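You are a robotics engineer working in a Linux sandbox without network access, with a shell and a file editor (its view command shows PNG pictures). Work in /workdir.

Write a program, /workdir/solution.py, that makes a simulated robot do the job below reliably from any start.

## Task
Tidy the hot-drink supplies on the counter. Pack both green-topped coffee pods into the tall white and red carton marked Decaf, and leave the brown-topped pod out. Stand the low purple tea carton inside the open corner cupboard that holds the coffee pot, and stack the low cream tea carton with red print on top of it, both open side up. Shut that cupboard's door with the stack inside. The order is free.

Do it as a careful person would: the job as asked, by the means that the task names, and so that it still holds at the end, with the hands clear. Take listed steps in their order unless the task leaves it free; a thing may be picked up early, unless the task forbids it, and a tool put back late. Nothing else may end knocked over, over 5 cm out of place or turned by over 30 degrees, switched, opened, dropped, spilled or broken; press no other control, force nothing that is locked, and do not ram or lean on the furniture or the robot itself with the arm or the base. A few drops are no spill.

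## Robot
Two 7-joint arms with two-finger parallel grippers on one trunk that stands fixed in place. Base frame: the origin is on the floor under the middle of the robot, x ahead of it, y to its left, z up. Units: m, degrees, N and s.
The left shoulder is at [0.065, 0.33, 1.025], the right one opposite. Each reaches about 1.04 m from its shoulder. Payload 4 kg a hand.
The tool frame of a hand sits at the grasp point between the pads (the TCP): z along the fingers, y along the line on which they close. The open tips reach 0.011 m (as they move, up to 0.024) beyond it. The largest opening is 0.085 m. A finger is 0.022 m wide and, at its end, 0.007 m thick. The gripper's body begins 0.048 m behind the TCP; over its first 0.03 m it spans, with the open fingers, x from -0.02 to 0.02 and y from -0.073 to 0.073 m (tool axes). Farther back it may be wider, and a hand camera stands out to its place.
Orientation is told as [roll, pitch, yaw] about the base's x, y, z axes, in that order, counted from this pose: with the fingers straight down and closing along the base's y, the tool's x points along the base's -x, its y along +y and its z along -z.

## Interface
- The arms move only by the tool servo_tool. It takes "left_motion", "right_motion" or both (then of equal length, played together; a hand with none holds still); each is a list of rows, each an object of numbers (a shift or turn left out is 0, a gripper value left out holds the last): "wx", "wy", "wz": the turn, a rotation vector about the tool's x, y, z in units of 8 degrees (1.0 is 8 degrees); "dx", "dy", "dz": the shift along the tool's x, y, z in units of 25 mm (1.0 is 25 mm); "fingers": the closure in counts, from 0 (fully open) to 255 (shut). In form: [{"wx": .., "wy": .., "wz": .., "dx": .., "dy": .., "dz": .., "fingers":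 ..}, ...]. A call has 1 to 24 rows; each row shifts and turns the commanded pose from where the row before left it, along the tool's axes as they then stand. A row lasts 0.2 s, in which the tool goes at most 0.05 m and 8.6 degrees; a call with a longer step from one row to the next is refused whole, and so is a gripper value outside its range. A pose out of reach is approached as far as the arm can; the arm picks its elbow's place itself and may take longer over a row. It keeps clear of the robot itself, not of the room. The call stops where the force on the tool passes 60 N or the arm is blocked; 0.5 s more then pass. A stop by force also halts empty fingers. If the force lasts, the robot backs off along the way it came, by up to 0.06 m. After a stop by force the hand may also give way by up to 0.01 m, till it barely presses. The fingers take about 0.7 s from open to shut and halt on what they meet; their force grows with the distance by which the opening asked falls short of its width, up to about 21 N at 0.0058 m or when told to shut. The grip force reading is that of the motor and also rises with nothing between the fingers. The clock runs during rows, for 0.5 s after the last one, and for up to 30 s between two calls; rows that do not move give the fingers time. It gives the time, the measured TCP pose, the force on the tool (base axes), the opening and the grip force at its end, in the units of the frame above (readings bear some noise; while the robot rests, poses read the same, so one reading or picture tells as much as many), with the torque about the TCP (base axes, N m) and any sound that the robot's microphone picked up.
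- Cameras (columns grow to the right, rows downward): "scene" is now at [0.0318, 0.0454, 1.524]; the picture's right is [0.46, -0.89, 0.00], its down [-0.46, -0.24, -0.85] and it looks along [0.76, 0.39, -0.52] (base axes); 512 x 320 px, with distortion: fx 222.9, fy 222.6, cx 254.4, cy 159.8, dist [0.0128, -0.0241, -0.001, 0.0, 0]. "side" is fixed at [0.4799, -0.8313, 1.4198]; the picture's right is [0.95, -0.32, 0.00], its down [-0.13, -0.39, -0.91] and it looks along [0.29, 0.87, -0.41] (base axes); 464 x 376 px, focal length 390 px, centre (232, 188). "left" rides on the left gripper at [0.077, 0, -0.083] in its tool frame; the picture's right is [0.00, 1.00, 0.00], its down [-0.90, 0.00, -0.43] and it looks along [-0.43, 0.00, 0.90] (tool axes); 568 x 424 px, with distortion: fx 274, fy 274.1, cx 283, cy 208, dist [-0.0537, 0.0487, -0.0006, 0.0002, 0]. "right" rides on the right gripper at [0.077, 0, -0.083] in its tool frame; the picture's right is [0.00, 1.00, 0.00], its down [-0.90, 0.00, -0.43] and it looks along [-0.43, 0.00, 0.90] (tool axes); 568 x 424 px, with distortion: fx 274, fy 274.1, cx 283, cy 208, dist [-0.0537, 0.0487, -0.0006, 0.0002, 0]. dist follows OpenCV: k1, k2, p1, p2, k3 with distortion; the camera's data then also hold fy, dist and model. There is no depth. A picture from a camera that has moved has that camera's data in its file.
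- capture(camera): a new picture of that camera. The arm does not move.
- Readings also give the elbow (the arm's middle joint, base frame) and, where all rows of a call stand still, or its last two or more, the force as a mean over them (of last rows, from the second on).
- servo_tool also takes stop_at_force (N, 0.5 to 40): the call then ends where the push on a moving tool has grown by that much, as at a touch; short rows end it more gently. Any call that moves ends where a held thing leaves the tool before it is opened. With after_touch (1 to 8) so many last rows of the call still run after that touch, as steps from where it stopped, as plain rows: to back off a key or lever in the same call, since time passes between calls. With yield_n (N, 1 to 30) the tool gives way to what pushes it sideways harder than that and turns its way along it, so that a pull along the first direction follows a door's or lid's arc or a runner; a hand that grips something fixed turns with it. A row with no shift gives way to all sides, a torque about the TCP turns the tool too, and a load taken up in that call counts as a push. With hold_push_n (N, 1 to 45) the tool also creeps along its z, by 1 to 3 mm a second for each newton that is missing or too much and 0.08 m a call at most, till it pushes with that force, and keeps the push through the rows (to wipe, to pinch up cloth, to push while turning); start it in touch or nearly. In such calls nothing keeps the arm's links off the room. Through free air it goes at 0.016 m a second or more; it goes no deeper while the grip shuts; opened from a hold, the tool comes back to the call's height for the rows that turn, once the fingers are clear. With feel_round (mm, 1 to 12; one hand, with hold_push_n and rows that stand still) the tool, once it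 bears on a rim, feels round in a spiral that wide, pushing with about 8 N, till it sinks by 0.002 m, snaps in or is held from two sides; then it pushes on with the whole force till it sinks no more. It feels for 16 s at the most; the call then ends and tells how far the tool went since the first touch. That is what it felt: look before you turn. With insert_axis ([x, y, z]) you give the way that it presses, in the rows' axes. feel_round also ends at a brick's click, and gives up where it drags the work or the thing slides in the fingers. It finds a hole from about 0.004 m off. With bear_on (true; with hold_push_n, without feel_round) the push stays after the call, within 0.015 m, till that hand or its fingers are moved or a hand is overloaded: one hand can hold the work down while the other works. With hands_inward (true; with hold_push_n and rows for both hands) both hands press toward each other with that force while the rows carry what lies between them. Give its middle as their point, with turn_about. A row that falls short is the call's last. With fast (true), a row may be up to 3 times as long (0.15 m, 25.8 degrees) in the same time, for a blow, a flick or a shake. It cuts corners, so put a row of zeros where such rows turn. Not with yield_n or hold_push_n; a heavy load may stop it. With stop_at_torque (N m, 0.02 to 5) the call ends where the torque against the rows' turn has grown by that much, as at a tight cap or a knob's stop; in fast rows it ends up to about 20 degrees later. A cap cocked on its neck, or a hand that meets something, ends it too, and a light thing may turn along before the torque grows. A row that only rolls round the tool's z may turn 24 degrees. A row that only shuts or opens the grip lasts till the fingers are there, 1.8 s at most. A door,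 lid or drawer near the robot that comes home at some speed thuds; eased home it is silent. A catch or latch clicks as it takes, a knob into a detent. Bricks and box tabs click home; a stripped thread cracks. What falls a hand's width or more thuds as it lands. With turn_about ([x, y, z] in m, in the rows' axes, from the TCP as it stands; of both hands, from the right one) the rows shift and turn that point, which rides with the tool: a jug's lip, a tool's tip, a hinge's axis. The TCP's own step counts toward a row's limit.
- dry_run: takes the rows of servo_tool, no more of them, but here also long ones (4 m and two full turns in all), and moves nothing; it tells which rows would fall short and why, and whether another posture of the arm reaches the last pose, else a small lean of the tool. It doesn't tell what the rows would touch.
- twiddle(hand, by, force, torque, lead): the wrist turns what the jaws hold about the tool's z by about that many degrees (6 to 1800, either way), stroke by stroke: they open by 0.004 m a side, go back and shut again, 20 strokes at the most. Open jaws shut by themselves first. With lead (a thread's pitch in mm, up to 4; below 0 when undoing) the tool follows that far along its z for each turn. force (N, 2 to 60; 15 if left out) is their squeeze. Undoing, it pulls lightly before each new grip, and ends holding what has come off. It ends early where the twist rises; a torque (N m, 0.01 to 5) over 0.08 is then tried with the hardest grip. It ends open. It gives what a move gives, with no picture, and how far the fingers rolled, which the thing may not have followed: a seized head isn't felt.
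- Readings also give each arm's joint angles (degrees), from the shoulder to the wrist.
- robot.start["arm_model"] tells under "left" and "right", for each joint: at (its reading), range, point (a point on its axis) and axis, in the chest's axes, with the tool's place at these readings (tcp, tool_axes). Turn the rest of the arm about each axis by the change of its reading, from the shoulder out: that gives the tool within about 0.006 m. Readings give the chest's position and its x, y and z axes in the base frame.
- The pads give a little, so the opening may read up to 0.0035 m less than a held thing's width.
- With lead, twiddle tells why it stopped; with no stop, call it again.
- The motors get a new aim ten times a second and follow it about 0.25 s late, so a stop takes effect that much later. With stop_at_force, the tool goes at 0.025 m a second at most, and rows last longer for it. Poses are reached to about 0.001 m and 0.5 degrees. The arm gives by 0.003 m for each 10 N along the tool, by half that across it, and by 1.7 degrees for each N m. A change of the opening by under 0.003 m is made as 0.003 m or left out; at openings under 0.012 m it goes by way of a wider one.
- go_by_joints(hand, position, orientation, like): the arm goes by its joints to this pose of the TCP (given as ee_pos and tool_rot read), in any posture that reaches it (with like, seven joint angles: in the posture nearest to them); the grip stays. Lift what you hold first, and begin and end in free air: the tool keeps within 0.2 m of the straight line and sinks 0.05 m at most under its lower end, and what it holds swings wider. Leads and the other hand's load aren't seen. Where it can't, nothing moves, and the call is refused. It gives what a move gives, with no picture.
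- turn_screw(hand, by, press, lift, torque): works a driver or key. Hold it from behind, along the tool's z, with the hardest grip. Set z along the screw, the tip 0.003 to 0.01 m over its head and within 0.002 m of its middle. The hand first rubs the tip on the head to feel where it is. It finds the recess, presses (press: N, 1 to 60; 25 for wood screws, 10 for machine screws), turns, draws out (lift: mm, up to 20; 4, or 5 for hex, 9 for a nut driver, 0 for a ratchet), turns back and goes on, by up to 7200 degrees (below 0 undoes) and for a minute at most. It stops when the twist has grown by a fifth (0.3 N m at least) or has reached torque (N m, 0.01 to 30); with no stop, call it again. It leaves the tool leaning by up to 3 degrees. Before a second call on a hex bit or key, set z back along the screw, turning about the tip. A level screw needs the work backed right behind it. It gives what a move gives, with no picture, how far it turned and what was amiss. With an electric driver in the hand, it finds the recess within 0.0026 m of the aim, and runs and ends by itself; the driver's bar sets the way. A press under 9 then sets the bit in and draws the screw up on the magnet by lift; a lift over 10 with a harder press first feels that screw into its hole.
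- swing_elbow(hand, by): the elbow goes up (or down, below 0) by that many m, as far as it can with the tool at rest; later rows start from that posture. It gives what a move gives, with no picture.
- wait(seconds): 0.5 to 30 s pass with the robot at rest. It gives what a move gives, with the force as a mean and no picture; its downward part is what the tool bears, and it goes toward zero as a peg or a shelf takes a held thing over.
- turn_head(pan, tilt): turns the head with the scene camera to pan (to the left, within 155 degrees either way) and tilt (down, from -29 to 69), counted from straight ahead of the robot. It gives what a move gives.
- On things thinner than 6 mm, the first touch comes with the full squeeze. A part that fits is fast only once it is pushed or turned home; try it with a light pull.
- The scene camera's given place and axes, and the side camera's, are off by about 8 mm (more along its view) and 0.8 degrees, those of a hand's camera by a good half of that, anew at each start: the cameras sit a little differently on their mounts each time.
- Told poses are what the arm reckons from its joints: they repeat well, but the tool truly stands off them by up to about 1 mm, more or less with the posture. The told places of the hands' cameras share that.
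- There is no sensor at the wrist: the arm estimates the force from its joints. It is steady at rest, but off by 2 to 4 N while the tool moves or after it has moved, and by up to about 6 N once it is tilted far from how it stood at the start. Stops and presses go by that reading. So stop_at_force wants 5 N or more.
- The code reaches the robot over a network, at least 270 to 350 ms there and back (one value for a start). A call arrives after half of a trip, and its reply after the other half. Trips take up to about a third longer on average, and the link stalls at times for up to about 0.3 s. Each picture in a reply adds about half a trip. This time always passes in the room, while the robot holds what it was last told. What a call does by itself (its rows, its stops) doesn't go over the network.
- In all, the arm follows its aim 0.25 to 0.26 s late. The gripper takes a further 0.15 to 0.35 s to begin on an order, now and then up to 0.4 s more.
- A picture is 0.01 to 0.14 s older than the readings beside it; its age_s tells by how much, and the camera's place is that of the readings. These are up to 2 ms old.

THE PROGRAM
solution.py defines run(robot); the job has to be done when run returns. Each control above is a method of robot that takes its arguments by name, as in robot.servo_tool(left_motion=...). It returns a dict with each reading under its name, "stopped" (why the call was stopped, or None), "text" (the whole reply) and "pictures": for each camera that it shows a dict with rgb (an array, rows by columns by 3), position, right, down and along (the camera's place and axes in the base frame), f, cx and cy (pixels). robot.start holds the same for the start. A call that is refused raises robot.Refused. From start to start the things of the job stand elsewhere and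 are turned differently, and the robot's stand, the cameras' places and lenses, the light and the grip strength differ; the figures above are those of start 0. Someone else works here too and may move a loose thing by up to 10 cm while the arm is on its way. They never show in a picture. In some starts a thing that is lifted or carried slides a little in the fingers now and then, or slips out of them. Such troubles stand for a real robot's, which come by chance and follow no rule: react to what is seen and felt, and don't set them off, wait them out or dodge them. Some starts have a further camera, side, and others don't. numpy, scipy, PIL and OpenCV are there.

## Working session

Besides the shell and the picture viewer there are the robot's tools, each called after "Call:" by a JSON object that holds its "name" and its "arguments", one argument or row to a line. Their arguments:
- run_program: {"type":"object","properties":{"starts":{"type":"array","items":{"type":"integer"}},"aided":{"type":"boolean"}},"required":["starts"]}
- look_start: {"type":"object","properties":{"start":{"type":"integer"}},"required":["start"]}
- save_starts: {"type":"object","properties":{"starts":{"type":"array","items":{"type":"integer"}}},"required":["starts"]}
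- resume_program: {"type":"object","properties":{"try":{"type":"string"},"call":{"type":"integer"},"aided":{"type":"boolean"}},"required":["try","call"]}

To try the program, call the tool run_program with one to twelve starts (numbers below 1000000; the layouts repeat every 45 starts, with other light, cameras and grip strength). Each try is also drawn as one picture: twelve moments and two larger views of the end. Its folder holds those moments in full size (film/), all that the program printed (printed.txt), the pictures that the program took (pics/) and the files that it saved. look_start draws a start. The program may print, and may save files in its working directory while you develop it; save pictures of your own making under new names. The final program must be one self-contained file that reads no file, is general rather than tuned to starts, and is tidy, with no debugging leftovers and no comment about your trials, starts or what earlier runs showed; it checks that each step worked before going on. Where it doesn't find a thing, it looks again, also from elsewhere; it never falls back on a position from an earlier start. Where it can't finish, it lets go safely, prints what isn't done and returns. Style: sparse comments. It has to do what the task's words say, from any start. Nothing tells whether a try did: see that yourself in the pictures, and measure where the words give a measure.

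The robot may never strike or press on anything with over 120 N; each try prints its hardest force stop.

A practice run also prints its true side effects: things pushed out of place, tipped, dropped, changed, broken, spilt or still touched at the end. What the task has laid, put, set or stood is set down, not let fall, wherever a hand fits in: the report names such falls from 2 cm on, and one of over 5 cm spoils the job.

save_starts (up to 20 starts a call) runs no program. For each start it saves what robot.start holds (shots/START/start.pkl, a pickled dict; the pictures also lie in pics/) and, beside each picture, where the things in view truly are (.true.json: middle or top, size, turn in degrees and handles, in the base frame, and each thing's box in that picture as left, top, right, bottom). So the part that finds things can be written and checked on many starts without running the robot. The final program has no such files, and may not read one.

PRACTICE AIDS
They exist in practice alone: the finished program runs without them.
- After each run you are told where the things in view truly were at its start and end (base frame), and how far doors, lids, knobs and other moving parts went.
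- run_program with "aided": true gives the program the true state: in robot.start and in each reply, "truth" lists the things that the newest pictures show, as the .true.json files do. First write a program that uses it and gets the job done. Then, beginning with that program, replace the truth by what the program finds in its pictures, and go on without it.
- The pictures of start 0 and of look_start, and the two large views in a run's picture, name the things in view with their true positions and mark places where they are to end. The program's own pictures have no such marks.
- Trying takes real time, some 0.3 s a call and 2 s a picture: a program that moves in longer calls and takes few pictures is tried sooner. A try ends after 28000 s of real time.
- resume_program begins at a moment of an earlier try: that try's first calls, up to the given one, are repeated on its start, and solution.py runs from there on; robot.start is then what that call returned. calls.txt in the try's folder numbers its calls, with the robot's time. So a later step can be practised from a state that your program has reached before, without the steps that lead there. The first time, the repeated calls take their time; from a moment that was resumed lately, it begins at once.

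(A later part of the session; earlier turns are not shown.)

```bash
cd /workdir; cat src/c1_view.py src/c2_fit.py
```

```text
def blur(image, sigma):
    return cv2.GaussianBlur(image, (0, 0), sigma)


class Grid:
    """A level raster over a frame: rows along its x, columns along its y."""

    def __init__(self, frame, xs, ys, cell):
        self.frame, self.cell, self.low = frame, cell, np.array([xs[0], ys[0]])
        self.shape = (int((xs[1] - xs[0]) / cell), int((ys[1] - ys[0]) / cell))

    def points(self, z, cells=None):
        cells = np.moveaxis(np.indices(self.shape), 0, -1) if cells is None else np.asarray(cells)
        return self.frame(np.concatenate([self.low + cells * self.cell, np.full((*cells.shape[:-1], 1), z)], -1))

    def cells(self, points):
        return (self.frame.inv()(points)[..., :2] - self.low) / self.cell

    def fill(self, corners):
        outline = np.int32(np.round(self.cells(corners)[:, ::-1] * 16))
        return cv2.fillPoly(np.zeros(self.shape, np.uint8), [outline], 1, shift=4) > 0


class View:
    """One picture with its camera; mount is the camera's estimated shift and turn on its bracket."""

    def __init__(self, camera, picture, mount, balls):
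        self.camera, self.mount = camera, mount
        self.rgb = np.float32(picture["rgb"])
        axes = np.column_stack([picture["right"], picture["down"], picture["along"]])
        self.told = Pose(picture["position"], Rotation.from_matrix(axes).as_matrix())
        self.focal = np.array([picture["f"], picture.get("fy", picture["f"])])
        self.centre = np.array([picture["cx"], picture["cy"]])
        self.dist = np.array(picture.get("dist", np.zeros(5)), float)
        self.clear = self.unhidden(balls)
        self.fields, self.agreement = {}, None

    @property
    def pose(self):
        return self.told * Pose(self.mount[:3], turn(self.mount[3:]))

    def project(self, points):
        local = self.pose.inv()(points)
        depth = np.maximum(local[..., 2], 1e-3)
        x, y = local[..., 0] / depth, local[..., 1] / depth
        r = np.minimum(x * x + y * y, 2.2)
        k1, k2, p1, p2, k3 = self.dist
        gain = 1 + r * (k1 + r * (k2 + r * k3))
        bent = np.stack([x * gain + p2 * (r + 2 * x * x) + 2 * p1 * x * y,
                         y * gain + p1 * (r + 2 * y * y) + 2 * p2 * x * y], -1)
        return np.where(local[..., 2:] > 1e-3, np.clip(bent * self.focal + self.centre, -1e4, 1e4), -1e4)

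    def sights(self, pixels):
        """Lines of sight in the camera's own axes."""
        K = np.array([[self.focal[0], 0, self.centre[0]], [0, self.focal[1], self.centre[1]], [0, 0, 1]])
        flat = cv2.undistortPointsIter(np.float64(pixels).reshape(-1, 1, 2), K, self.dist, None, None, (3, 20, 1e-8))
        return np.c_[flat[:, 0], np.ones(len(flat))]

    def onto(self, pixels, z):
        pose = self.pose
        rays = self.sights(pixels) @ pose.R.T
        return pose.p + rays * (z - pose.p[2]) / np.minimum(rays[:, 2:], -1e-3)

    def unhidden(self, balls):
        """The pixels that the robot itself does not cover."""
        rows, columns = self.rgb.shape[:2]
        rays = self.sights(np.moveaxis(np.mgrid[2:rows:4, 2:columns:4][::-1], 0, -1))
        rays /= np.linalg.norm(rays, axis=1, keepdims=True)
        centres = self.pose.inv()(balls[:, :3])
        beyond = (centres ** 2).sum(1) - balls[:, 3] ** 2
        hit = (rays @ centres[beyond > 0].T > np.sqrt(beyond[beyond > 0])).any(1)
        hidden = cv2.resize(np.float32(hit.reshape(len(range(2, rows, 4)), -1)), (columns, rows)) > 0.3
        if self.camera in HANDS:
            grey = blur(self.rgb.mean(2), 1.5)
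            dark = cv2.morphologyEx(np.uint8(grey < 0.42 * np.percentile(grey, 75)), cv2.MORPH_OPEN, np.ones((9, 9)))
            near = cv2.dilate(np.uint8(hidden), np.ones((41, 41)))
            hidden |= cv2.dilate(dark & near, np.ones((7, 7))) > 0
        clear = np.zeros((rows, columns), np.float32)
        clear[2:-2, 2:-2] = ~hidden[2:-2, 2:-2]
        return clear

    def hide(self, points):
        """Blanks out the body that spans these points."""
        outline = cv2.convexHull(np.int32(self.project(points)))
        cv2.fillPoly(self.clear, [outline], 0)
        cv2.polylines(self.clear, [outline], True, 0, 9)
        self.fields, self.agreement = {}, None

    @staticmethod
    def at(image, pixels):
        flat = np.float32(pixels).reshape(-1, 2)
        rows = np.resize(flat, (len(flat) // 1000 + 1, 1000, 2))
        values = cv2.remap(image, rows, None, cv2.INTER_LINEAR).reshape(-1, *image.shape[2:])
        return values[:len(flat)].reshape(np.shape(pixels)[:-1] + image.shape[2:])

    def sees(self, points):
        return self.at(self.clear, self.project(points)) > 0.5

    def plan(self, grid, z):
        """The picture as it would lie on the level z, and where it shows that level."""
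        pixels = self.project(grid.points(z))
        return self.at(self.rgb, pixels), self.at(self.clear, pixels) > 0.9

    @cached_property
    def colours(self):
        """Masks of the colours that tell the things apart, after taking out the camera's cast."""
        soft = blur(self.rgb, 0.7)
        r, g, b = np.moveaxis(soft, 2, 0)
        stone = (self.clear > 0) & (r > b) & (r < 1.35 * g) & (r < 1.9 * b) & (g > 60) & (r < 245)
        gain = np.median(soft[stone] / g[stone][:, None], 0) if stone.sum() > 3000 else GRANITE_TINT
        r, g, b = np.moveaxis(soft * np.clip(GRANITE_TINT / gain, 0.85, 1.2), 2, 0) + 4
        masks = dict(green=(g > 1.06 * r + 6) & (g > 1.04 * b) & (g > 30),
                     brown=(r > 1.4 * g) & (g > 1.15 * b) & (r < 3.2 * g) & (r > 45),
                     purple=(b > 1.3 * g) & (r > 1.1 * g) & (b > 0.95 * r))
        return {name: np.float32(mask) for name, mask in masks.items()}

    def edges(self, sigma):
        """A blurred field of doubled edge direction, in which speckle averages out, and what is in clear sight."""
        if not self.fields:
            soft = blur(np.sqrt(self.rgb + 4), 0.8)
            gx, gy = (cv2.Sobel(soft, cv2.CV_32F, *order, scale=1 / 8) for order in ((1, 0), (0, 1)))
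            xx, yy, xy = (gx * gx).sum(2), (gy * gy).sum(2), (gx * gy).sum(2)
            scale = self.clear / (cv2.dilate(xx + yy, np.ones((5, 5))) + 0.12)
            self.fields[0] = np.dstack([(xx - yy) * scale, 2 * xy * scale])
        sigma = min((0.6, 1.5, 3, 6, 12), key=lambda level: abs(np.log(level / sigma)))
        if sigma not in self.fields:
            self.fields[sigma] = np.dstack([blur(self.fields[0], sigma) * max(1, 0.8 * sigma), self.clear])
        return self.fields[sigma]


def speckle(image, shown, sigma):
    """Strength of spots, as against plain faces and straight edges."""
    grey = blur(np.log(image.mean(2) + 12), 0.7)
    inner = np.float32(cv2.erode(np.uint8(shown), np.ones((5, 5))))
    gx, gy = (cv2.Sobel(grey, cv2.CV_32F, *order, scale=1 / 8) * inner for order in ((1, 0), (0, 1)))
    size = np.hypot(gx, gy) + 0.03
    weight = blur(inner, sigma) + 1e-3
    xx, yy, xy = (blur(a * b / size ** 2, sigma) / weight for a, b in ((gx, gx), (gy, gy), (gx, gy)))
    return np.sqrt(np.maximum(0, xx + yy - np.hypot(xx - yy, 2 * xy))), inner > 0


class Wire:
    """Straight edges as rows of points. An edge given with its two faces' normals shows only when they let it."""

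    def __init__(self, edges, spacing):
        rows = []
        for a, b, *faces in edges:
            a, b = np.array(a, float), np.array(b, float)
            n = max(1, round(np.linalg.norm(b - a) / spacing))
            first, second, crease = faces or (UP, -UP, True)
            rows += [np.r_[a + (b - a) * (k + 0.5) / n, (b - a) / n, first, second, crease] for k in range(n)]
        self.points, self.steps, self.first, self.second, crease = np.split(np.array(rows), [3, 6, 9, 12], 1)
        self.crease = crease[:, 0] > 0

    def facing(self, eyes):
        first, second = (eyes @ normal.T > (self.points * normal).sum(1) for normal in (self.first, self.second))
        return np.where(self.crease, first | second, first != second)

    def match(self, views, p, R, sigma):
        """For a batch of poses and each view: the length of the edges that lie on the picture's, and of those in sight."""
        out = np.zeros((2, len(views), len(p)))
        Rt = R.transpose(0, 2, 1)
        points, steps = np.float32(p[:, None] + self.points @ Rt), np.float32(self.steps @ Rt)
        for k, view in enumerate(views):
            towards = view.pose.p - p
            pose, point = np.nonzero(self.facing((Rt @ towards[..., None])[..., 0]))
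            pixels = view.project(points[pose, point])
            field = view.at(view.edges(sigma * max(1, 0.3 / np.linalg.norm(towards.mean(0)))), pixels)
            shown = field[:, 2] > 0.5
            pose, point, field = pose[shown], point[shown], field[shown]
            u, v = (view.project(points[pose, point] + steps[pose, point]) - pixels[shown]).T
            length = np.hypot(u, v) + 1e-6
            weight = np.minimum(length, 8)
            along = (field[:, 0] * (v * v - u * u) - field[:, 1] * 2 * u * v) / length ** 2
            out[:, k] = np.bincount(pose, weight * along, len(p)), np.bincount(pose, weight, len(p))
        return out

    def scores(self, views, p, R, sigma):
        found, shown = self.match(views, p, R, sigma).sum(1)
        return found / (0.7 * shown + 0.3 * shown.max() + 40)

    def score(self, views, pose):
        return self.scores(views, pose.p[None], pose.R[None], 0.6)[0]

    def fit(self, views, pose, freedom, sigmas=(3, 1.5, 0.6), count=120, trust=0.0):
        """Searches round the pose along the rows of freedom (shift and turn, in its own axes); trust favours staying."""
        random, freedom = np.random.default_rng(0), np.array(freedom, float)
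        spread, gone = np.eye(len(freedom)), 0
        for sigma in np.repeat(sigmas, 3):
            tries = random.normal(size=(count, len(freedom))) @ spread.T
            tries[0] = 0
            moves = tries @ freedom
            scores = self.scores(views, pose(moves[:, :3]), pose.R @ turn(moves[:, 3:]), sigma)
            scores *= 1 - trust + trust / (1 + 2 * ((gone + tries) ** 2).sum(1))
            best = tries[np.argsort(-scores)[:max(6, count // 12)]]
            centre = np.average(best, 0, 0.7 ** np.arange(len(best)))
            spread = np.linalg.cholesky((best - centre).T @ (best - centre) / len(best) + 0.2 * spread @ spread.T)
            move, gone = centre @ freedom, gone + centre
            pose = pose * Pose(move[:3], turn(move[3:]))
        return pose, self.score(views, pose)


def sliding(pose, shift, angle):
    """The freedom of a thing that stays on its support."""
    rows = np.diag([shift, shift, 0, 0, 0, angle])[[0, 1, 5]]
    return np.c_[rows[:, :3] @ pose.R, rows[:, 3:] @ pose.R]


class Shape(Wire):
    """A body lofted through rings of corners, from its base to its top, with sample points on its walls and top."""

    def __init__(self, rings, angular):
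        normals = [np.cross(np.roll(low, -1, 0) - low, high - low) for low, high in zip(rings, rings[1:])]
        normals = [np.tile(-UP, (len(rings[0]), 1)), *normals, np.tile(UP, (len(rings[0]), 1))]
        edges, walls = [], []
        for i, k in itertools.product(range(len(rings)), range(len(rings[0]))):
            edges.append((rings[i][k - 1], rings[i][k], normals[i][k - 1], normals[i + 1][k - 1], i in (0, len(rings) - 1)))
            if i:
                edges.append((rings[i - 1][k], rings[i][k], normals[i][k], normals[i][k - 1], angular))
                for u, v in itertools.product(np.linspace(0.1, 0.9, 6) if angular else [0.5], (0.2, 0.5, 0.8)):
                    low, high = ((1 - u) * ring[k - 1] + u * ring[k] for ring in rings[i - 1:i + 1])
                    walls.append([*(low + v * (high - low)), *normals[i][k - 1] / np.linalg.norm(normals[i][k - 1])])
        super().__init__(edges, 0.007)
        self.walls = np.array(walls)
        self.top = np.array([[*(corner * (part, part, 1)), *UP] for corner in rings[-1] for part in (0.3, 0.6, 0.85)])


def carton_shape(*rings):
    return Shape([np.array([(x, y, z), (-x, y, z), (-x, -y, z), (x, -y, z)]) / 1000 for x, y, z in rings], True)


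def pod_shape():
    circle = np.array([heading(angle) for angle in np.radians(np.arange(0, 360, 12))])
    return Shape([radius * circle + z * UP for radius, z in ((0.017, -0.02), (LID_RADIUS, 0.02))], False)


SHAPES = dict(purple=carton_shape((68, 28, -39), (67.5, 30, 7), (63.5, 23.2, 40)),
              cream=carton_shape((68.5, 30, -39), (67.5, 31.5, 8), (62.7, 25, 41)),
              decaf=carton_shape((36.7, 36.7, -75), (38, 38, 26), (31.5, 31.5, 76)),
              green=pod_shape(), brown=pod_shape())


def room_wire():
    worktop, door = Pose.flat(*WORKTOP), Room(Pose.flat(0, 0, 0)).door()
    right, left = OPENING_Y
    edges = [((-0.003, y, SHELF_Z), (-0.003, y, OPENING_TOP)) for y in (left, right, right - 0.018, right - 0.025)]
    edges += [((-0.002, right, z), (-0.002, left, z)) for z in (COUNTER_Z, SHELF_Z, OPENING_TOP)]
    outline = np.c_[WORKTOP_OUTLINE, np.full(len(WORKTOP_OUTLINE), COUNTER_Z)]
    edges += [worktop(outline[[i, j]]) for i, j in ((0, 1), (1, 2), (-1, 0), (-3, -2))]
    edges += [worktop([(0.62, y, 0.988) for y in (-0.73, 0.18)]), worktop([(0.305, y, 1.314) for y in (-0.34, 0.17)]),
              door([(x, DOOR_FACES[1], DOOR_Z[0]) for x in (0, DOOR_WIDTH)])]
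    return Wire(edges, 0.025)


def guess_cupboard(views):
    """Likely poses of the cupboard, from matching the worktop's outline to where the pictures show granite."""
    grid = Grid(Pose.flat(0, 0, 0), (-0.5, 1.5), (-1.3, 1.3), 0.004)
    best, looks = np.zeros((2, *grid.shape), np.float32)
    for view in views:
        strength, shown = speckle(*view.plan(grid, COUNTER_Z), 4)
        if shown.sum() > 500:
            best = np.maximum(best, shown * strength / np.percentile(strength[shown], 92))
            looks += shown
    evidence = np.clip((best - 0.72) * 5, -1, 1) * (looks > 0)
    evidence = cv2.resize(evidence, None, fx=0.5, fy=0.5, interpolation=cv2.INTER_AREA)
    coarse = Grid(grid.frame, (-0.5, 1.5), (-1.3, 1.3), 0.008)
    stencil = Grid(grid.frame, (-1.2, 1.2), (-1.2, 1.2), 0.008)
    padded = cv2.copyMakeBorder(evidence, *[stencil.shape[0] // 2] * 4, cv2.BORDER_CONSTANT)
    outline = np.c_[WORKTOP_OUTLINE, np.zeros(len(WORKTOP_OUTLINE))]
    beside = np.array([(0.55, -0.733, 0), *outline[:4], (-0.95, -1.0, 0), (0.55, -1.0, 0)])
    shelf = np.array([*outline[6:8], (0.6, 0.45, 0), (0.3, 0.8, 0)])
    found = []
    for yaw in np.radians(np.arange(-120, 121, 1.5)):
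        frame = Pose.flat(0, 0, yaw)
        top = stencil.fill(frame(outline))
        bare = stencil.fill(frame(beside)) | stencil.fill(frame(shelf))
        near_top, near_bare = (cv2.dilate(np.uint8(mask), np.ones((31, 31))) > 0 for mask in (top, bare))
        weights = np.float32(top * np.where(near_bare, 1, 0.2) - 1.0 * (bare & near_top & ~top))
        scores = cv2.matchTemplate(padded, weights, cv2.TM_CCORR)[:coarse.shape[0], :coarse.shape[1]]
        places = coarse.points(0)
        stand = -places @ frame.R
        scores[(stand[..., 0] > -0.15) | (stand[..., 1] > 0.1)] = -np.inf
        cell = np.unravel_index(scores.argmax(), scores.shape)
        found.append((scores[cell], *places[cell][:2], yaw))
    best = found.index(max(found))
    return [Pose.flat(*found[k][1:]) * Pose.flat(*WORKTOP).inv() for k in range(best - 6, best + 7, 3) if 0 <= k < len(found)]


def fit_cupboard(views, guesses, reach):
    wire = room_wire()
    fits = [wire.fit(views, guess, sliding(guess, reach * part, 2 * reach * part), sigmas, 300) for guess in guesses
            for part, sigmas in ((1, (6, 3, 1.5, 0.6)), (1, (3, 1.5, 0.6)), (0.4, (1.5, 0.6)))]
    return max(fits, key=lambda fit: fit[1])


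class Calibration:
    """Finds how the cameras sit on their mounts, from granite specks that several pictures share."""

    def __init__(self):
        self.mounts, self.views, self.specks, self.pairs = {}, [], [], []

    def mount(self, camera):
        return self.mounts.setdefault(camera, np.zeros(6))

    def add(self, views, room):
        for view in views:
            self.pair_up(view, room)
        self.views += views
        self.solve()

    def pair_up(self, view, room):
        grid = Grid(room.worktop, (-0.3, 0.6), (-0.73, 0.5), 0.0018)
        image, shown = view.plan(grid, COUNTER_Z)
        shown &= grid.fill(room.worktop(np.c_[WORKTOP_OUTLINE, np.zeros(len(WORKTOP_OUTLINE))]))
        keys, traits = cv2.SIFT_create(1500).detectAndCompute(np.uint8(image.mean(2)), np.uint8(shown))
        if len(keys) < 30:
            return
        spots = grid.points(COUNTER_Z, [key.pt[::-1] for key in keys])
        sights = view.sights(view.project(spots))
        for other, other_spots, other_sights, other_traits in self.specks:
            pairs = np.array([(a.queryIdx, a.trainIdx) for a, b in cv2.BFMatcher().knnMatch(traits, other_traits, k=2)
                              if a.distance < 0.75 * b.distance], int).reshape(-1, 2)
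            pairs = pairs[np.linalg.norm(spots[pairs[:, 0]] - other_spots[pairs[:, 1]], axis=1) < 0.04]
            if len(pairs) >= 12:
                pairs = pairs[::len(pairs) // 50 + 1]
                self.pairs.append(((view, sights[pairs[:, 0]]), (other, other_sights[pairs[:, 1]])))
        self.specks.append((view, spots, sights, traits))

    def solve(self):
        def misses(values):
            for mount, part in zip(self.mounts.values(), values.reshape(-1, 6)):
                mount[:] = part
            poses = {view: view.pose for view in self.views}
            out = [values / np.tile(np.repeat([0.006, 0.012], 3), len(self.mounts))]
            for pair in self.pairs:
                rays = [(poses[view].p, sights @ poses[view].R.T) for view, sights in pair]
                first, second = (eye + ray * (COUNTER_Z - eye[2]) / ray[:, 2:] for eye, ray in rays)
                out.append((first - second)[:, :2].ravel() / 0.0012)
            return np.concatenate(out)
        start = np.concatenate(list(self.mounts.values()))
        misses(least_squares(misses, start, loss="soft_l1", x_scale=0.01, max_nfev=25).x)




class Granite:
    """Tells where a picture shows the bare worktop: there its specks agree with those in other pictures."""

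    def __init__(self, room):
        self.grid = Grid(room.worktop, (-0.45, 0.6), (-0.75, 0.6), 0.003)
        self.fine = Grid(room.worktop, (-0.45075, 0.6), (-0.75075, 0.6), 0.0015)
        self.grains = []

    def grain(self, view):
        """The picture's specks on the worktop, and the slant under which it sees them."""
        image, shown = view.plan(self.fine, COUNTER_Z)
        grey, weight = (cv2.resize(np.float32(layer), self.grid.shape[::-1], interpolation=cv2.INTER_AREA)
                        for layer in (np.log(image.mean(2) + 20) * shown, shown))
        sharp, soft = (blur(grey, sigma) / (blur(weight, sigma) + 1e-3) for sigma in (0.8, 2.5))
        specks, sights = (sharp - soft) * (weight > 0.9), view.pose.p - self.grid.points(COUNTER_Z)
        return specks / (np.sqrt(blur(specks ** 2, 2)) + 0.02), np.complex64(sights[..., :2] @ (1, 1j) / sights[..., 2])

    def learn(self, views):
        self.grains = self.grains[:16] + [self.grain(view) for view in views]

    def bare(self, view, points):
        """Whether bare worktop shows in the picture where the points lie."""
        if view.agreement is None:
            own, slant = self.grain(view)
            view.agreement = np.zeros(self.grid.shape, np.float32)
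            for other, other_slant in self.grains:
                power = (blur(own ** 2 * (other != 0), 3) + 0.1) * (blur(other ** 2 * (own != 0), 3) + 0.1)
                alike = blur(own * other, 3) / np.sqrt(power) * (abs(slant - other_slant) > 0.3)
                view.agreement = np.maximum(view.agreement, alike)
        eye = view.pose.p
        behind = eye + (points - eye) * (eye[2] - COUNTER_Z) / np.maximum(eye[2] - points[..., 2:], 1e-3)
        return view.at(view.agreement, self.grid.cells(behind)[..., ::-1]) > 0.65
```

```bash
cd /workdir; cat src/c3_finder.py src/d1_body.py src/d2_scene.py
```

```text
def stances(kind, tumbled):
    """The ways in which a thing can rest, each as its tilt, its middle's height and the headings to try."""
    if kind not in ("green", "brown"):
        size = DECAF_SIZE if kind == "decaf" else TEA_SIZE
        return [(np.eye(3), size[2] / 2, np.arange(0, 90 if kind == "decaf" else 180, 7.5))]
    if not tumbled:
        return [(np.eye(3), POD_SIZE[2] / 2, [0])]
    return [(turn((np.pi, 0, 0)), POD_SIZE[2] / 2, [0]), (turn((0, np.radians(80), 0)), 0.021, np.arange(0, 360, 15))]


class Finder:
    """Lays the things' shapes over pictures and judges how well they fit."""

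    def __init__(self, room):
        self.room, self.granite = room, Granite(room)

    def unobstructed(self, thing, views, others):
        """The views in which furniture and other things leave a good part of the thing in sight."""
        blocks = self.room.blocks() + self.room.door_blocks() + [other.block() for other in others]
        points, share = thing.pose(SHAPES[thing.kind].walls[::5, :3]), np.linspace(0.1, 1, 50)[:, None]
        return [view for view in views if view.sees(points).any()
                and (clearance(blocks, view.pose.p + share * (points[:, None] - view.pose.p), 0) > -0.008).mean() > 0.4]

    def evidence(self, thing, views):
        """The length of its edges in sight, and the shares of them that fit, of its colour and of bare worktop."""
        shape, pose = SHAPES[thing.kind], thing.pose
        found, shown = shape.match(views, pose.p[None], pose.R[None], 0.6).sum((1, 2))
        skin, tint = (shape.top, thing.kind) if thing.is_pod else (shape.walls, "purple")
        points, core = pose(skin[:, :3]), pose(0.7 * shape.walls[:, :3])
        tinted, bare = [], []
        for view in views:
            towards = view.pose.p - points
            facing = (towards * (skin[:, 3:] @ pose.R.T)).sum(1) > 0.15 * np.linalg.norm(towards, axis=1)
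            tinted += list(view.at(view.colours[tint], view.project(points))[facing & view.sees(points)])
            bare += list(self.granite.bare(view, core)[view.sees(core)])
        return shown, found / (shown + 40), np.mean(tinted) if len(tinted) > 8 else None, np.sum(bare) / (len(bare) + 5)

    def merit(self, thing, views):
        """Above zero if the pictures show the thing at its pose, below if they show that it is not there."""
        shown, fit, colour, bare = self.evidence(thing, views)
        merit = (fit * (shown + 40) - 0.16 * shown) / np.sqrt(shown + 150) - 8 * max(0, bare - 0.25)
        if colour is None:
            return merit
        return merit - 20 * max(0, colour - 0.1) if thing.kind in ("cream", "decaf") else merit + min(2.5, 12 * (colour - 0.3))

    def refit(self, thing, views, others, trust=0.0):
        """The thing where it fits best near its pose, with its merit."""
        views = self.unobstructed(thing, views, others)
        if not views:
            return thing, 0
        freedom = sliding(thing.pose, 0.005, 0 if thing.is_pod and abs(thing.pose.R[2, 2]) > 0.9 else 0.07)
        fitted = Thing(thing.kind, SHAPES[thing.kind].fit(views, thing.pose, freedom, trust=trust)[0])
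        overlaps = clearance([other.block() for other in others], fitted.pose.p[None], 0) < 0.008
        return fitted, -9 if overlaps else self.merit(fitted, views)

    def refit_held(self, thing, views, tool, pivots=(0,)):
        """The same for a thing between the fingers, where it can slide and pivot."""
        fits = []
        for pivot in pivots:
            pose = tool * Pose((0, 0, 0), turn((0, pivot, 0))) * tool.inv() * thing.pose
            local = pose.inv() * tool
            shifts, turns = (local.R * (0.004, 0.002, 0.004)).T, (local.R * (0.02, 0.06, 0.02)).T
            freedom = np.block([[shifts, np.zeros((3, 3))], [np.cross(local.p, turns), turns]])
            fitted = Thing(thing.kind, SHAPES[thing.kind].fit(views, pose, freedom, count=200, trust=0.2)[0])
            fits.append((fitted, self.merit(fitted, views) - (SURE if pivot else 0)))
        return max(fits, key=lambda fit: fit[1])

    def spots(self, region):
        """Points on the worktop and on the cupboard's shelf, within a region (centre, radius) if one is given."""
        worktop = Grid(self.room.worktop, (-0.45, 0.58), (-0.73, 0.5), 0.007)
        outline = self.room.worktop(np.c_[WORKTOP_OUTLINE, np.zeros(len(WORKTOP_OUTLINE))])
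        levels = [worktop.points(COUNTER_Z)[worktop.fill(outline)],
                  Grid(self.room.cupboard, (0, 0.25), (-0.15, 0.15), 0.007).points(SHELF_Z).reshape(-1, 3)]
        return [points[np.linalg.norm((points - region[0])[:, :2], axis=1) < region[1]] if region else points for points in levels]

    def guesses(self, kind, views, others, spots, stance):
        """The likeliest poses among those that neither bare worktop nor another thing rules out."""
        shape, (tilt, height, headings) = SHAPES[kind], stance
        blocks = [other.block() for other in others]

        def solid(points):
            return ~np.any([self.granite.bare(view, points) for view in views], 0)

        spots = spots + height * UP
        spots = spots[solid(spots) & np.any([view.sees(spots) for view in views], 0) & (clearance(blocks, spots[:, None], 0) > 0.012)]
        core = 0.7 * shape.walls[::7, :3]
        ranked = []
        for R in turn(np.radians(headings)[:, None] * UP) @ tilt:
            p = spots[solid(spots[:, None] + core @ R.T).mean(1) > 0.7] if len(spots) else spots
            if len(p):
                found, shown = shape.match(views, p, np.tile(R, (len(p), 1, 1)), 3).sum(1)
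                gain = found - 0.04 * shown
                if kind in ("green", "brown") and R[2, 2] > 0.9:
                    gain += 60 * sum(view.at(view.colours[kind], view.project(p[:, None] + shape.top[::4, :3])).mean(1) for view in views)
                ranked += [(gain[i], Pose(p[i], R)) for i in np.argsort(-gain)[:200]]
        kept = []
        for _, pose in sorted(ranked, key=lambda guess: -guess[0])[:600]:
            if len(kept) < 5 and all(shift > 0.02 or twist > 0.4 for shift, twist in map(pose.gap, kept)):
                kept.append(pose)
        return kept

    def search(self, kind, views, others, region=None, tumbled=False):
        """The best find of a thing of this kind, with its merit."""
        finds = [(None, 0)]
        for spots in self.spots(region):
            for stance in stances(kind, tumbled) if len(spots) and max(merit for _, merit in finds) < 3 * SURE else ():
                finds += [self.refit(Thing(kind, pose), views, others) for pose in self.guesses(kind, views, others, spots, stance)]
        return max(finds, key=lambda find: find[1])


class Body:
    """The robot's controls, with the latest readings."""

    def __init__(self, robot):
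        self.robot = robot
        self.readings = dict(robot.start)
        self.arms = {hand: Arm(robot.start, hand) for hand in HANDS}
        self.asked = dict.fromkeys(HANDS, FULL_OPENING)
        self.sounds = ""

    def call(self, control, **arguments):
        reply = getattr(self.robot, control)(**arguments)
        self.readings.update(reply)
        self.sounds += str(reply.get("heard") or "")
        return reply

    def pose(self, hand):
        turned = Rotation.from_euler("xyz", self.readings[hand + "_tool_rot"], degrees=True)
        return Pose(self.readings[hand + "_ee_pos"], turned.as_matrix() @ FINGERS_DOWN)

    def posture(self, hand):
        return np.radians(self.readings[hand + "_joint angles"])

    def opening(self, hand):
        return self.readings[hand + "_opening"]

    def grip_force(self, hand):
        return self.readings[hand + "_finger_force"]

    def follow(self, hand, poses, **options):
        """One row to each pose; tells why the arm was stopped, if it was."""
        rows, last = [], self.pose(hand)
        for pose in poses:
            step = last.inv() * pose
            values = np.r_[step.p / 0.025, np.degrees(rotvec_of(step.R)) / 8]
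            rows.append(dict(zip(("dx", "dy", "dz", "wx", "wy", "wz"), map(float, values))))
            last = pose
        for first in range(0, len(rows), 24):
            stopped = self.call("servo_tool", **{hand + "_motion": rows[first:first + 24]}, **options)["stopped"]
            if stopped:
                return stopped
        return None

    def glide(self, hand, goal, step=0.015, **options):
        return self.follow(hand, self.pose(hand).steps_to(goal, step, 0.08), **options)

    def swing(self, hand, q, splits=3):
        """Goes straight in joint space, in halves where the whole way is refused."""
        pose = self.arms[hand].pose(q)
        angles = Rotation.from_matrix(pose.R @ FINGERS_DOWN).as_euler("xyz", degrees=True)
        try:
            stopped = self.call("go_by_joints", hand=hand, position=pose.p.tolist(), orientation=angles.tolist(),
                                like=np.degrees(q).tolist())["stopped"]
        except self.robot.Refused as refusal:
            stopped = f"{refusal}; nothing moved"
        if stopped and "nothing moved" in stopped and splits:
            return self.swing(hand, (self.posture(hand) + q) / 2, splits - 1) or self.swing(hand, q, splits - 1)
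        return stopped

    def set_jaws(self, hand, opening):
        if opening != self.asked[hand]:
            counts = np.interp(opening, (0, FULL_OPENING), (255, 0))
            self.call("servo_tool", **{hand + "_motion": [{"fingers": int(round(counts))}]})
            self.asked[hand] = opening


class Scene:
    """What the cameras have shown of the room and of the loose things in it."""

    def __init__(self, body):
        self.body, self.calibration = body, Calibration()
        self.room = self.finder = None
        self.things, self.unknown = [], []

    def views(self, pictures):
        body = self.body
        balls = np.vstack([body.arms[hand].balls(body.posture(hand), body.opening(hand)) for hand in HANDS])
        return [View(camera, picture, self.calibration.mount(camera), balls) for camera, picture in pictures.items()]

    def look(self, camera):
        view = self.views({camera: self.body.call("capture", camera=camera)["pictures"][camera]})[0]
        if self.finder and sum(other.camera == camera for other in self.calibration.views) < 4:
            self.calibration.add([view], self.room)
        return view

    def locate_room(self, views):
        cupboard, score = fit_cupboard(views, guess_cupboard(views), 0.03)
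        self.room = Room(cupboard)
        self.unknown = [block(self.room.worktop, (0, 0.6), (-0.73, 0.1), (0.8, 1.05))]
        return score > 0.13

    def settle_room(self, views):
        """Calibrates the cameras on these views and fits the furniture anew."""
        self.calibration.add([view for view in views if view.camera in HANDS], self.room)
        self.room = Room(fit_cupboard(self.calibration.views, [self.room.cupboard], 0.025)[0])
        self.finder = Finder(self.room)

    def lose(self, thing):
        """Keeps the arms away from where a thing may have fallen, until it is found again."""
        self.things.remove(thing)
        self.unknown.append(post((*thing.pose.p[:2], COUNTER_Z), 0.12, thing.size[2] + 0.005))

    def all(self, kind):
        return [thing for thing in self.things if thing.kind == kind]

    def find(self, kind):
        return next(iter(self.all(kind)), None)

    def besides(self, thing):
        return [other for other in self.things if other is not thing]

    def on_shelf(self, carton):
        corners = self.room.cupboard.inv()(carton.pose(SHAPES[carton.kind].points))
        return corners[:, 0].min() > 0.008 and corners[:, 2].min() > SHELF_Z - 0.01

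    @staticmethod
    def stacked(upper, lower):
        offset = lower.pose.inv() * upper.pose
        return (abs(offset.p - TEA_SIZE[2] * UP) < (0.02, 0.011, 0.01)).all() and abs(wrap(offset.yaw, np.pi)) < 0.15

    def seek(self, kind, views, others, region=None, tumbled=False):
        finds = [self.finder.search(kind, views, others, region, tumbled)]
        if kind == "cream" and self.find("purple"):
            finds.append(self.finder.refit(Thing(kind, self.find("purple").pose.shifted(TEA_SIZE[2] * UP)), views, others))
        found, merit = max(finds, key=lambda find: find[1])
        return found if merit > SURE else None

    def take_stock(self, views, pods_out):
        """Finds every thing afresh; pods_out is the number of green pods that should be lying about."""
        self.finder.granite.learn(views)
        fits = [self.finder.refit(thing, views, self.besides(thing)) for thing in self.things]
        self.things = [thing for thing, merit in fits if merit > SURE]
        for kind, wanted in (("purple", 1), ("decaf", 1), ("cream", 1), ("brown", 1), ("green", 2)):
            for _ in range(wanted - len(self.all(kind))):
                found = self.seek(kind, views, self.things)
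                if not found and kind == "green" and len(self.all(kind)) < pods_out and self.find("brown"):
                    found = self.seek(kind, views, self.things, tumbled=True)
                if not found:
                    break
                self.things.append(found)
        self.unknown = []

    def follow_up(self, views, thing, refine=True):
        """Checks the thing against the views, and finds it again if it has been moved nearby; tells whether it was."""
        others = self.besides(thing)
        found, merit = self.finder.refit(thing, views, others, 0.35)
        if merit > 0.6 * SURE and (refine or found.pose.gap(thing.pose)[0] > 0.012):
            moved = found.pose.gap(thing.pose)[0] > 0.012
        elif merit < -0.3 * SURE:
            found, moved = self.seek(thing.kind, views, others, (thing.pose.p, 0.14), not thing.upright), True
            if not found:
                raise Failed(f"the {thing.name} is no longer where it was")
        else:
            return False
        thing.pose = found.pose
        return moved

    def watch(self, views, *skipped):
        """Tells whether any of the other things has been moved."""
        return any([self.follow_up(views, thing, False) for thing in self.things if thing not in skipped])

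    def stray_pod(self, views):
        """A green pod that lies on the Decaf carton's rim or next to it."""
        top = self.find("decaf").top
        on_rim, merit = max((self.finder.refit(Thing("green", Pose(top + z * UP, np.eye(3))), views, []) for z in (0.005, 0.02)),
                            key=lambda find: find[1])
        return on_rim if merit > 2.5 * SURE else self.seek("green", views, self.things, (top, 0.2))
```

```bash
cd /workdir; cat src/e_plan.py src/f_goals.py
```

```text
@dataclass
class Grip:
    tool: Pose
    jaws: float
    widths: tuple
    cost: float


@dataclass
class Way:
    """Poses to pass in straight legs, with the postures at the first and the last."""
    poses: list
    cost: float
    aim: object = None
    first: np.ndarray = None
    last: np.ndarray = None
    spaces: list = None
    margin: float = 0.0


@dataclass
class Hold:
    """seat is the thing's pose in the tool's frame, seen the same as its shape last fitted, and bias leads from that to it."""
    hand: str
    thing: Thing
    grip: Grip
    seat: Pose
    seen: Pose
    bias: Pose


@dataclass
class Stroke:
    """A push with shut fingers on the door's outer face; slants are the fingers' angles to its normal."""
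    start: float
    end: float
    radius: float
    height: float
    pitch: float
    roll: float
    slants: tuple

    def pose(self, room, angle, gap=0.0):
        door = room.door(angle)
        slant = np.interp(angle, (self.end, self.start), self.slants[::-1])
        R = aim(door.yaw + np.pi / 2 + slant, self.pitch, self.roll)
        tips = hand_balls(0)[-4:] * (1, 0, 1, 1) + (0, 0, 0, 0.002)
        reach = (tips[:, :3] @ R.T @ door.R[:, 1] + tips[:, 3]).max()
        return Pose(door((self.radius, DOOR_FACES[0] - reach - gap, self.height)), R)


def ahead_of(tool):
    """The level direction in which the hand faces."""
    return np.cross(UP, tool.R[:, 1]) / np.linalg.norm(tool.R[:2, 1])


def spun(pose, about, angle):
    R = turn(UP * angle)
    return Pose(about + R @ (pose.p - about), R @ pose.R)


def pick_poses(tool):
    """Stand-off, above the grip, the grip, lifted."""
    return [tool.shifted(0.075 * UP - 0.04 * ahead_of(tool)), tool.shifted(0.055 * UP), tool, tool.shifted(LIFT * UP)]


def pod_grips(pod, shoulder):
    """At the top of a pod that stands on either end; along or across one that lies."""
    facing, axis = bearing(pod.pose.p - shoulder), pod.pose.R[:, 2]
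    if abs(axis[2]) > 0.7:
        swerves, height = np.radians(np.arange(-100, 101, 20)), 0.02
    else:
        swerves, height = wrap(bearing(axis) - facing + np.radians([0, 90, 180, 270])), 0.009
    grips = []
    for swerve, pitch in itertools.product(swerves, np.radians([88, 74, 60, 48, 38, 28, 20])):
        R = aim(facing + swerve, pitch)
        grips.append(Grip(Pose(pod.pose.p + height * UP - 0.005 * R[:, 2], R), 0.078, (0.03, 0.052),
                          0.3 * abs(pitch - 1.0) + 0.1 * abs(swerve)))
    return grips


def width_grips(carton):
    """Across the carton near one end, with the palm just clear of its rim."""
    grips = []
    for end, pitch in itertools.product((0, np.pi), np.radians([25, 32, 39, 46, 55, 70, 88])):
        yaw, below = carton.pose.yaw + end, 0.027
        inward = min(0.07, (0.033 - below * np.sin(pitch)) / np.cos(pitch))
        at = carton.top - below * UP + (inward - TEA_SIZE[0] / 2) * heading(yaw)
        grips.append(Grip(Pose(at, aim(yaw, pitch)), FULL_OPENING, (0.05, 0.068), 0.5 * abs(pitch - 0.68)))
    return grips


def wall_grips(carton):
    """On an end wall, with one finger inside the carton."""
    grips = []
    for end, side, pitch in itertools.product((-1, 1), (-1, 1), np.radians([30, 45, 60, 80])):
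        yaw = carton.pose.yaw + side * np.pi / 2
        below = np.interp(pitch, np.radians([30, 45, 80]), (-0.004, 0, 0.006))
        at = carton.top + end * 0.066 * heading(carton.pose.yaw) - below * UP - 0.004 * np.cos(pitch) * heading(yaw)
        lean = turn(-0.09 * end * heading(carton.pose.yaw + np.pi / 2))
        grips.append(Grip(Pose(at, lean @ aim(yaw, pitch)), 0.04, (0.001, 0.008), 0.8 + 0.8 * abs(pitch - 1.0)))
    return grips


class Planner:
    """Chooses grips, postures and routes among the furniture and the things as they were last seen."""

    def __init__(self, body, scene):
        self.body, self.scene = body, scene
        self.rests, self.parkings = {}, {}

    def space(self, hand, jaws, without=(), load=(), door=None, actual=False):
        """Unless actual, the other arm is taken to have gone to its rest."""
        room, other = self.scene.room, other_hand(hand)
        arm = self.body.arms[other].blocks(self.body.posture(other) if actual else self.rests[other])
        furniture = np.array(room.blocks() + room.door_blocks(door))
        furniture[:, -1] += 0 if self.scene.finder else 0.015
        loose = [thing.block() for thing in self.scene.things if thing not in without] + self.scene.unknown
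        return Space(self.body.arms[hand], [*furniture, *arm], loose, jaws, load)

    def firm_grips(self, thing, hand):
        return pod_grips(thing, self.body.arms[hand].shoulder) if thing.is_pod else width_grips(thing)

    def any_grips(self, thing, hand):
        return self.firm_grips(thing, hand) + ([] if thing.is_pod else wall_grips(thing))

    def feasible(self, hand, ways, spaces, near, seeds=10, margin=0.004):
        """The ways that the arm can follow, cheapest first; spaces holds the room for each leg."""
        arm = self.body.arms[hand]
        first, index = arm.postures([way.poses[0] for way in ways], near, seeds) if ways else ((), ())
        if not len(first):
            return []
        q, least, strain = first, spaces[0].room(first), arm.strain(first)
        for leg, space in enumerate([None, *spaces][:len(ways[0].poses)]):
            if leg:
                q, room, tight = space.track(q, [[ways[i].poses[leg]] for i in index])
                least, strain = np.minimum(least, room), np.maximum(strain, tight)
            good = (least > margin) & (strain < 1.1)
            if not good.any():
                return []
            first, index, q, least, strain = first[good], index[good], q[good], least[good], strain[good]
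        cost = 1.5 * strain + 40 * np.maximum(0, 0.02 - least) + 0.08 * abs(first - near).sum(1)
        found = [Way(ways[i].poses, ways[i].cost + c, ways[i].aim, a, b, spaces, margin)
                 for i, c, a, b in zip(index, cost, first, q)]
        return sorted(found, key=lambda way: way.cost)

    def works_from(self, hand, way, q):
        """Whether the way can also be followed from this posture at its first pose."""
        found = self.feasible(hand, [way], way.spaces, q, 1, 0.6 * way.margin)
        return bool(found) and abs(found[0].first - q).max() < 0.1

    def choose_rests(self):
        for hand, side in zip(HANDS, (0.33, -0.42)):
            ways = [Way([Pose((x, side + y, z), aim(0, np.radians(pitch)))], abs(x - 0.31) + abs(y))
                    for x in (0.26, 0.31, 0.36) for y in (-0.06, 0, 0.06) for z in (1.25, 1.3) for pitch in (65, 85)]
            space = self.space(hand, FULL_OPENING, actual=True)
            found = self.feasible(hand, ways, [space], self.body.posture(hand), 6, 0.05)
            self.rests[hand] = found[0].first if found else self.body.posture(hand)
            self.parkings[hand] = found[:1]

    def viewpoints(self, hand, target, facing, distance, pitch):
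        ways = []
        for swerve, dip, back in itertools.product((-0.6, -0.3, 0, 0.3, 0.6), (-0.25, 0, 0.25, 0.5), (0, 0.07, 0.14)):
            R = aim(facing + swerve, pitch + dip)
            ways.append(Way([Pose(target - R @ ((distance + back) * SIGHT + CAMERA_AT), R)], 1.5 * abs(swerve) + abs(dip) + 2 * back))
        return self.feasible(hand, ways, [self.space(hand, FULL_OPENING)], self.body.posture(hand), 6, 0.04)

    def picks(self, hand, thing, grips):
        found = []
        for jaws in {grip.jaws for grip in grips}:
            ways = [Way(pick_poses(grip.tool), grip.cost, grip) for grip in grips if grip.jaws == jaws]
            found += self.feasible(hand, ways, [self.space(hand, jaws, [thing])] * 3, self.body.posture(hand))
        return sorted(found, key=lambda way: way.cost)

    def places(self, hand, thing, tool, goal, near, instead_of=None):
        """Ways to bring the thing, held by a tool at that pose, to the goal."""
        held, load = thing.pose.inv() * tool, thing.balls(tool)
        ways = [Way(goal.poses(spot * held), cost, spot) for spot, cost in goal.spots(thing)]
        bare = self.space(hand, goal.jaws, [thing, instead_of, goal.support])
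        return self.feasible(hand, ways, [self.space(hand, goal.jaws, [thing, instead_of], load), bare, bare], near, 6)

    def carry(self, hand, thing, tool, q0, q1):
        """A route that keeps the thing upright and over the worktop, and low for as long as there is room."""
        arm, middle = self.body.arms[hand], tool.inv()(thing.pose.p)
        space = self.space(hand, FULL_OPENING, [thing], thing.balls(tool))

        def over(p, R):
            return self.scene.room.inset(p + R @ middle) > 0.01

        end, descent = arm.pose(q1), [q1]
        for pose in end.steps_to(end.shifted(min(0, arm.pose(q0).p[2] - end.p[2]) * UP), 0.015, 1):
            q, error = arm.solve(pose.p, pose.R, descent[-1], 4)
            if error[0] > 1e-3 or space.room(q)[0] < 0.015 or arm.strain(q)[0] > 0.9:
                break
            descent.append(q[0])
        for rise in [descent[::-1]] * (len(descent) > 3) + [[q1]]:
            path = space.route(q0, rise[0], 0.015, tool.R.T @ UP, over)
            if path is not None:
                return space, np.vstack([path, *rise])
        return space, None

    def transfer(self, thing, grips_for, goal, tries=8):
        """The cheapest hand and pick from which the thing can also be brought to the goal."""
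        options = [(way.cost, hand, way) for hand in HANDS if goal.within_reach(self.body.arms[hand])
                   for way in self.picks(hand, thing, grips_for(thing, hand))]
        plans, hopeless = [], set()
        for cost, hand, pick in sorted(options, key=lambda option: option[0]):
            tool = pick.aim.tool
            kind = (hand, round(tool.R[2, 2], 2), pick.aim.jaws, 0 if thing.is_pod else id(pick.aim))
            if kind in hopeless:
                continue
            if len(plans) >= tries or plans and cost > min(plan[0] for plan in plans):
                break
            places = self.places(hand, thing, tool, goal, pick.last)
            if not places:
                hopeless.add(kind)
            plans += [(cost + place.cost, hand, pick, place) for place in places[:1]]
        for cost, hand, pick, place in sorted(plans, key=lambda plan: plan[0]):
            there = self.space(hand, pick.aim.jaws).route(self.body.posture(hand), pick.first, 0.02)
            if there is not None and self.carry(hand, thing, pick.aim.tool, pick.last, place.first)[1] is not None:
                return hand, pick
        return None

    def free_spots(self, thing, xs, ys, yaws):
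        """Upright poses on the worktop that leave room round the thing."""
        room, others = self.scene.room, [other.block() for other in self.scene.besides(thing)]
        shape = Thing(thing.kind, Pose.flat(0, 0, 0)).balls(Pose.flat(0, 0, 0))
        spots = [room.worktop * Pose.flat(x, y, yaw, COUNTER_Z + thing.size[2] / 2) for x in xs for y in ys for yaw in yaws]
        gaps = clearance(others + room.door_blocks(), np.array([spot(shape[:, :3]) for spot in spots]), shape[:, 3])
        return [(spot, 5 * max(0, 0.1 - gap)) for spot, gap in zip(spots, gaps)
                if gap > 0.035 and room.inset(spot(shape[:, :3])).min() > 0.04]

    def refuges(self, thing):
        """Places to set down a held thing, the nearer the better."""
        spots = self.free_spots(thing, (0.1, 0.17, 0.24), np.arange(-0.56, 0.2, 0.08), np.radians(np.arange(0, 180, 30)))
        return sorted(((spot, cost + np.linalg.norm(spot.p - thing.pose.p)) for spot, cost in spots), key=lambda s: s[1])[:60]

    def free_below(self, thing):
        room, points = self.scene.room, thing.pose(SHAPES[thing.kind].points)
        points[:, 2] = SHELF_Z + 0.005
        blocks = [other.block() for other in self.scene.besides(thing)] + room.door_blocks()
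        return room.inset(points).min() > 0.005 and clearance(blocks, points, 0) > 0.015

    def stations(self, thing, goal):
        """Places on the worktop from which a hand can take the thing on to its goal."""
        standing = Thing(thing.kind, Pose.flat(*thing.pose.p[:2], 0, COUNTER_Z + thing.size[2] / 2))
        finishes = []
        for hand in HANDS:
            for grip in {round(grip.tool.R[2, 2], 2): grip for grip in self.firm_grips(standing, hand)}.values():
                places = self.places(hand, standing, grip.tool, goal, self.rests[hand], thing)
                finishes += [(grip.cost + place.cost, hand, grip, place.first) for place in places[:1]]
        if not finishes:
            return []
        _, hand, grip, near = min(finishes, key=lambda finish: finish[0])
        spots = self.free_spots(thing, (0.1, 0.17, 0.24), np.arange(-0.52, 0.06, 0.08), np.radians(np.arange(0, 360, 20)))
        ways = [Way(pick_poses(spot * standing.pose.inv() * grip.tool), cost, spot) for spot, cost in spots]
        best = {}
        for way in self.feasible(hand, ways, [self.space(hand, grip.jaws, [thing])] * 3, near, 3, 0.015):
            best.setdefault(id(way.aim), (way.aim, way.cost))
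        return list(best.values())[:40]

    def stack_headings(self):
        """Headings for the lower carton that leave a hand room to set the upper one on it."""
        cupboard, headings = self.scene.room.cupboard, []
        for swerve in np.radians([-24, -12, 0, 12, 24]):
            upper = Thing("cream", cupboard * Pose.flat(*STACK_SPOT, swerve, SHELF_Z + 1.5 * TEA_SIZE[2]))
            ways = [Way(OnShelf(self.scene, []).poses(grip.tool), 0) for grip in width_grips(upper)[:2]]
            if any(self.feasible(hand, ways, [self.space(hand, FULL_OPENING, self.scene.things)] * 3, self.rests[hand], 10, 0.012)
                   for hand in HANDS):
                headings.append(swerve)
        return headings or [0]

    def door_stroke(self):
        """The hand and way that push the door shut, or else a good part of the way."""
        room = self.scene.room
        start, options = room.door_angle, []
        for end in (0, 0.45 * start):
            angles = np.linspace(start, end, 2 + int((start - end) / 0.15))
            ways = []
            for spot, pitch, roll, *slants in itertools.product(((0.34, 1.06), (0.34, 1.12), (0.275, 0.99)), (0.2, 0.5, 0.65, 0.8),
                                                                (0, 0.8, 1.57, -1.57), (0, 0.5, 1.0, 1.2), (-0.45, 0, 0.3)):
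                stroke = Stroke(start, end, *spot, pitch, roll, slants)
                poses = [stroke.pose(room, start, 0.04), *(stroke.pose(room, angle) for angle in angles), stroke.pose(room, end, 0.06)]
                ways.append(Way(poses, 0.2 * np.abs(slants).sum() + 3 * (0.34 - spot[0]) + 0.8 * (end > 0), stroke))
            for hand in HANDS:
                spaces = [self.space(hand, 0, door=angle - 0.08) for angle in (*angles, end)]
                options += [(hand, way) for way in self.feasible(hand, ways, spaces, self.body.posture(hand), 6, 0.006)]
        for hand, way in sorted(options, key=lambda option: option[1].cost)[:40]:
            if self.space(hand, 0).route(self.body.posture(hand), way.first, 0.012) is not None:
                return hand, way
        raise Failed("there is no way to push the door")


class Goal:
    """Where a thing is to be let go. Its poses run: stand-off, above the spot, at it, hand withdrawn."""
    support, rests, hidden, jaws, stand_off = None, True, False, FULL_OPENING, 0.02

    def __init__(self, scene, centre):
        self.scene, self.centre = scene, centre

    @property
    def frame(self):
        return self.support.pose if self.support else self.scene.room.cupboard

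    def within_reach(self, arm):
        return np.linalg.norm(self.centre - arm.shoulder) < 1.1

    def poses(self, tool):
        ahead = ahead_of(tool)
        return [tool.shifted(0.04 * UP - self.stand_off * ahead), tool.shifted(0.028 * UP), tool,
                tool.shifted(0.065 * UP - 0.02 * ahead)]


class IntoDecaf(Goal):
    rests, jaws, stand_off = False, 0.062, 0.11

    def __init__(self, scene):
        self.support = scene.find("decaf")
        super().__init__(scene, self.support.top)

    def spots(self, pod):
        return [(Pose(self.support.top + 0.002 * UP, turn(UP * yaw) @ pod.pose.R), 0)
                for yaw in np.radians(np.arange(0, 360, 20))]

    def poses(self, tool):
        fingers, ahead = hand_balls(POD_SIZE[0])[-4:], ahead_of(tool)
        tool = tool.shifted(max(0, self.centre[2] + 0.003 - (tool(fingers[:, :3])[:, 2] - fingers[:, 3]).min()) * UP)
        return [tool.shifted(0.06 * UP - self.stand_off * ahead), tool.shifted(0.045 * UP), tool,
                tool.shifted(0.06 * UP - 0.02 * ahead)]


class OnShelf(Goal):
    stand_off = 0.19

    def __init__(self, scene, headings):
        super().__init__(scene, scene.room.cupboard((*STACK_SPOT, SHELF_Z + TEA_SIZE[2] / 2)))
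        self.headings = headings

    def spots(self, carton):
        return [(Pose(self.centre, self.scene.room.cupboard.R @ turn(UP * (swerve + end))), abs(swerve))
                for swerve in self.headings for end in (0, np.pi)]


class OnPurple(Goal):
    hidden, stand_off = True, 0.19

    def __init__(self, scene):
        self.support = scene.find("purple")
        super().__init__(scene, self.support.top)

    def spots(self, carton):
        return [(self.support.pose * Pose.flat(0, 0, end, TEA_SIZE[2]), 0) for end in (0, np.pi)]


class OnWorktop(Goal):
    def __init__(self, scene, choices):
        super().__init__(scene, choices[0][0].p)
        self.choices = choices

    def within_reach(self, arm):
        return True

    def spots(self, thing):
        turns = np.radians((0, 90, 180, 270) if thing.is_pod else (0, 180))
        tilt = thing.pose.R if thing.is_pod else np.eye(3)
        return [(Pose(spot.p, spot.R @ turn(UP * angle) @ tilt), cost) for spot, cost in self.choices for angle in turns]
```

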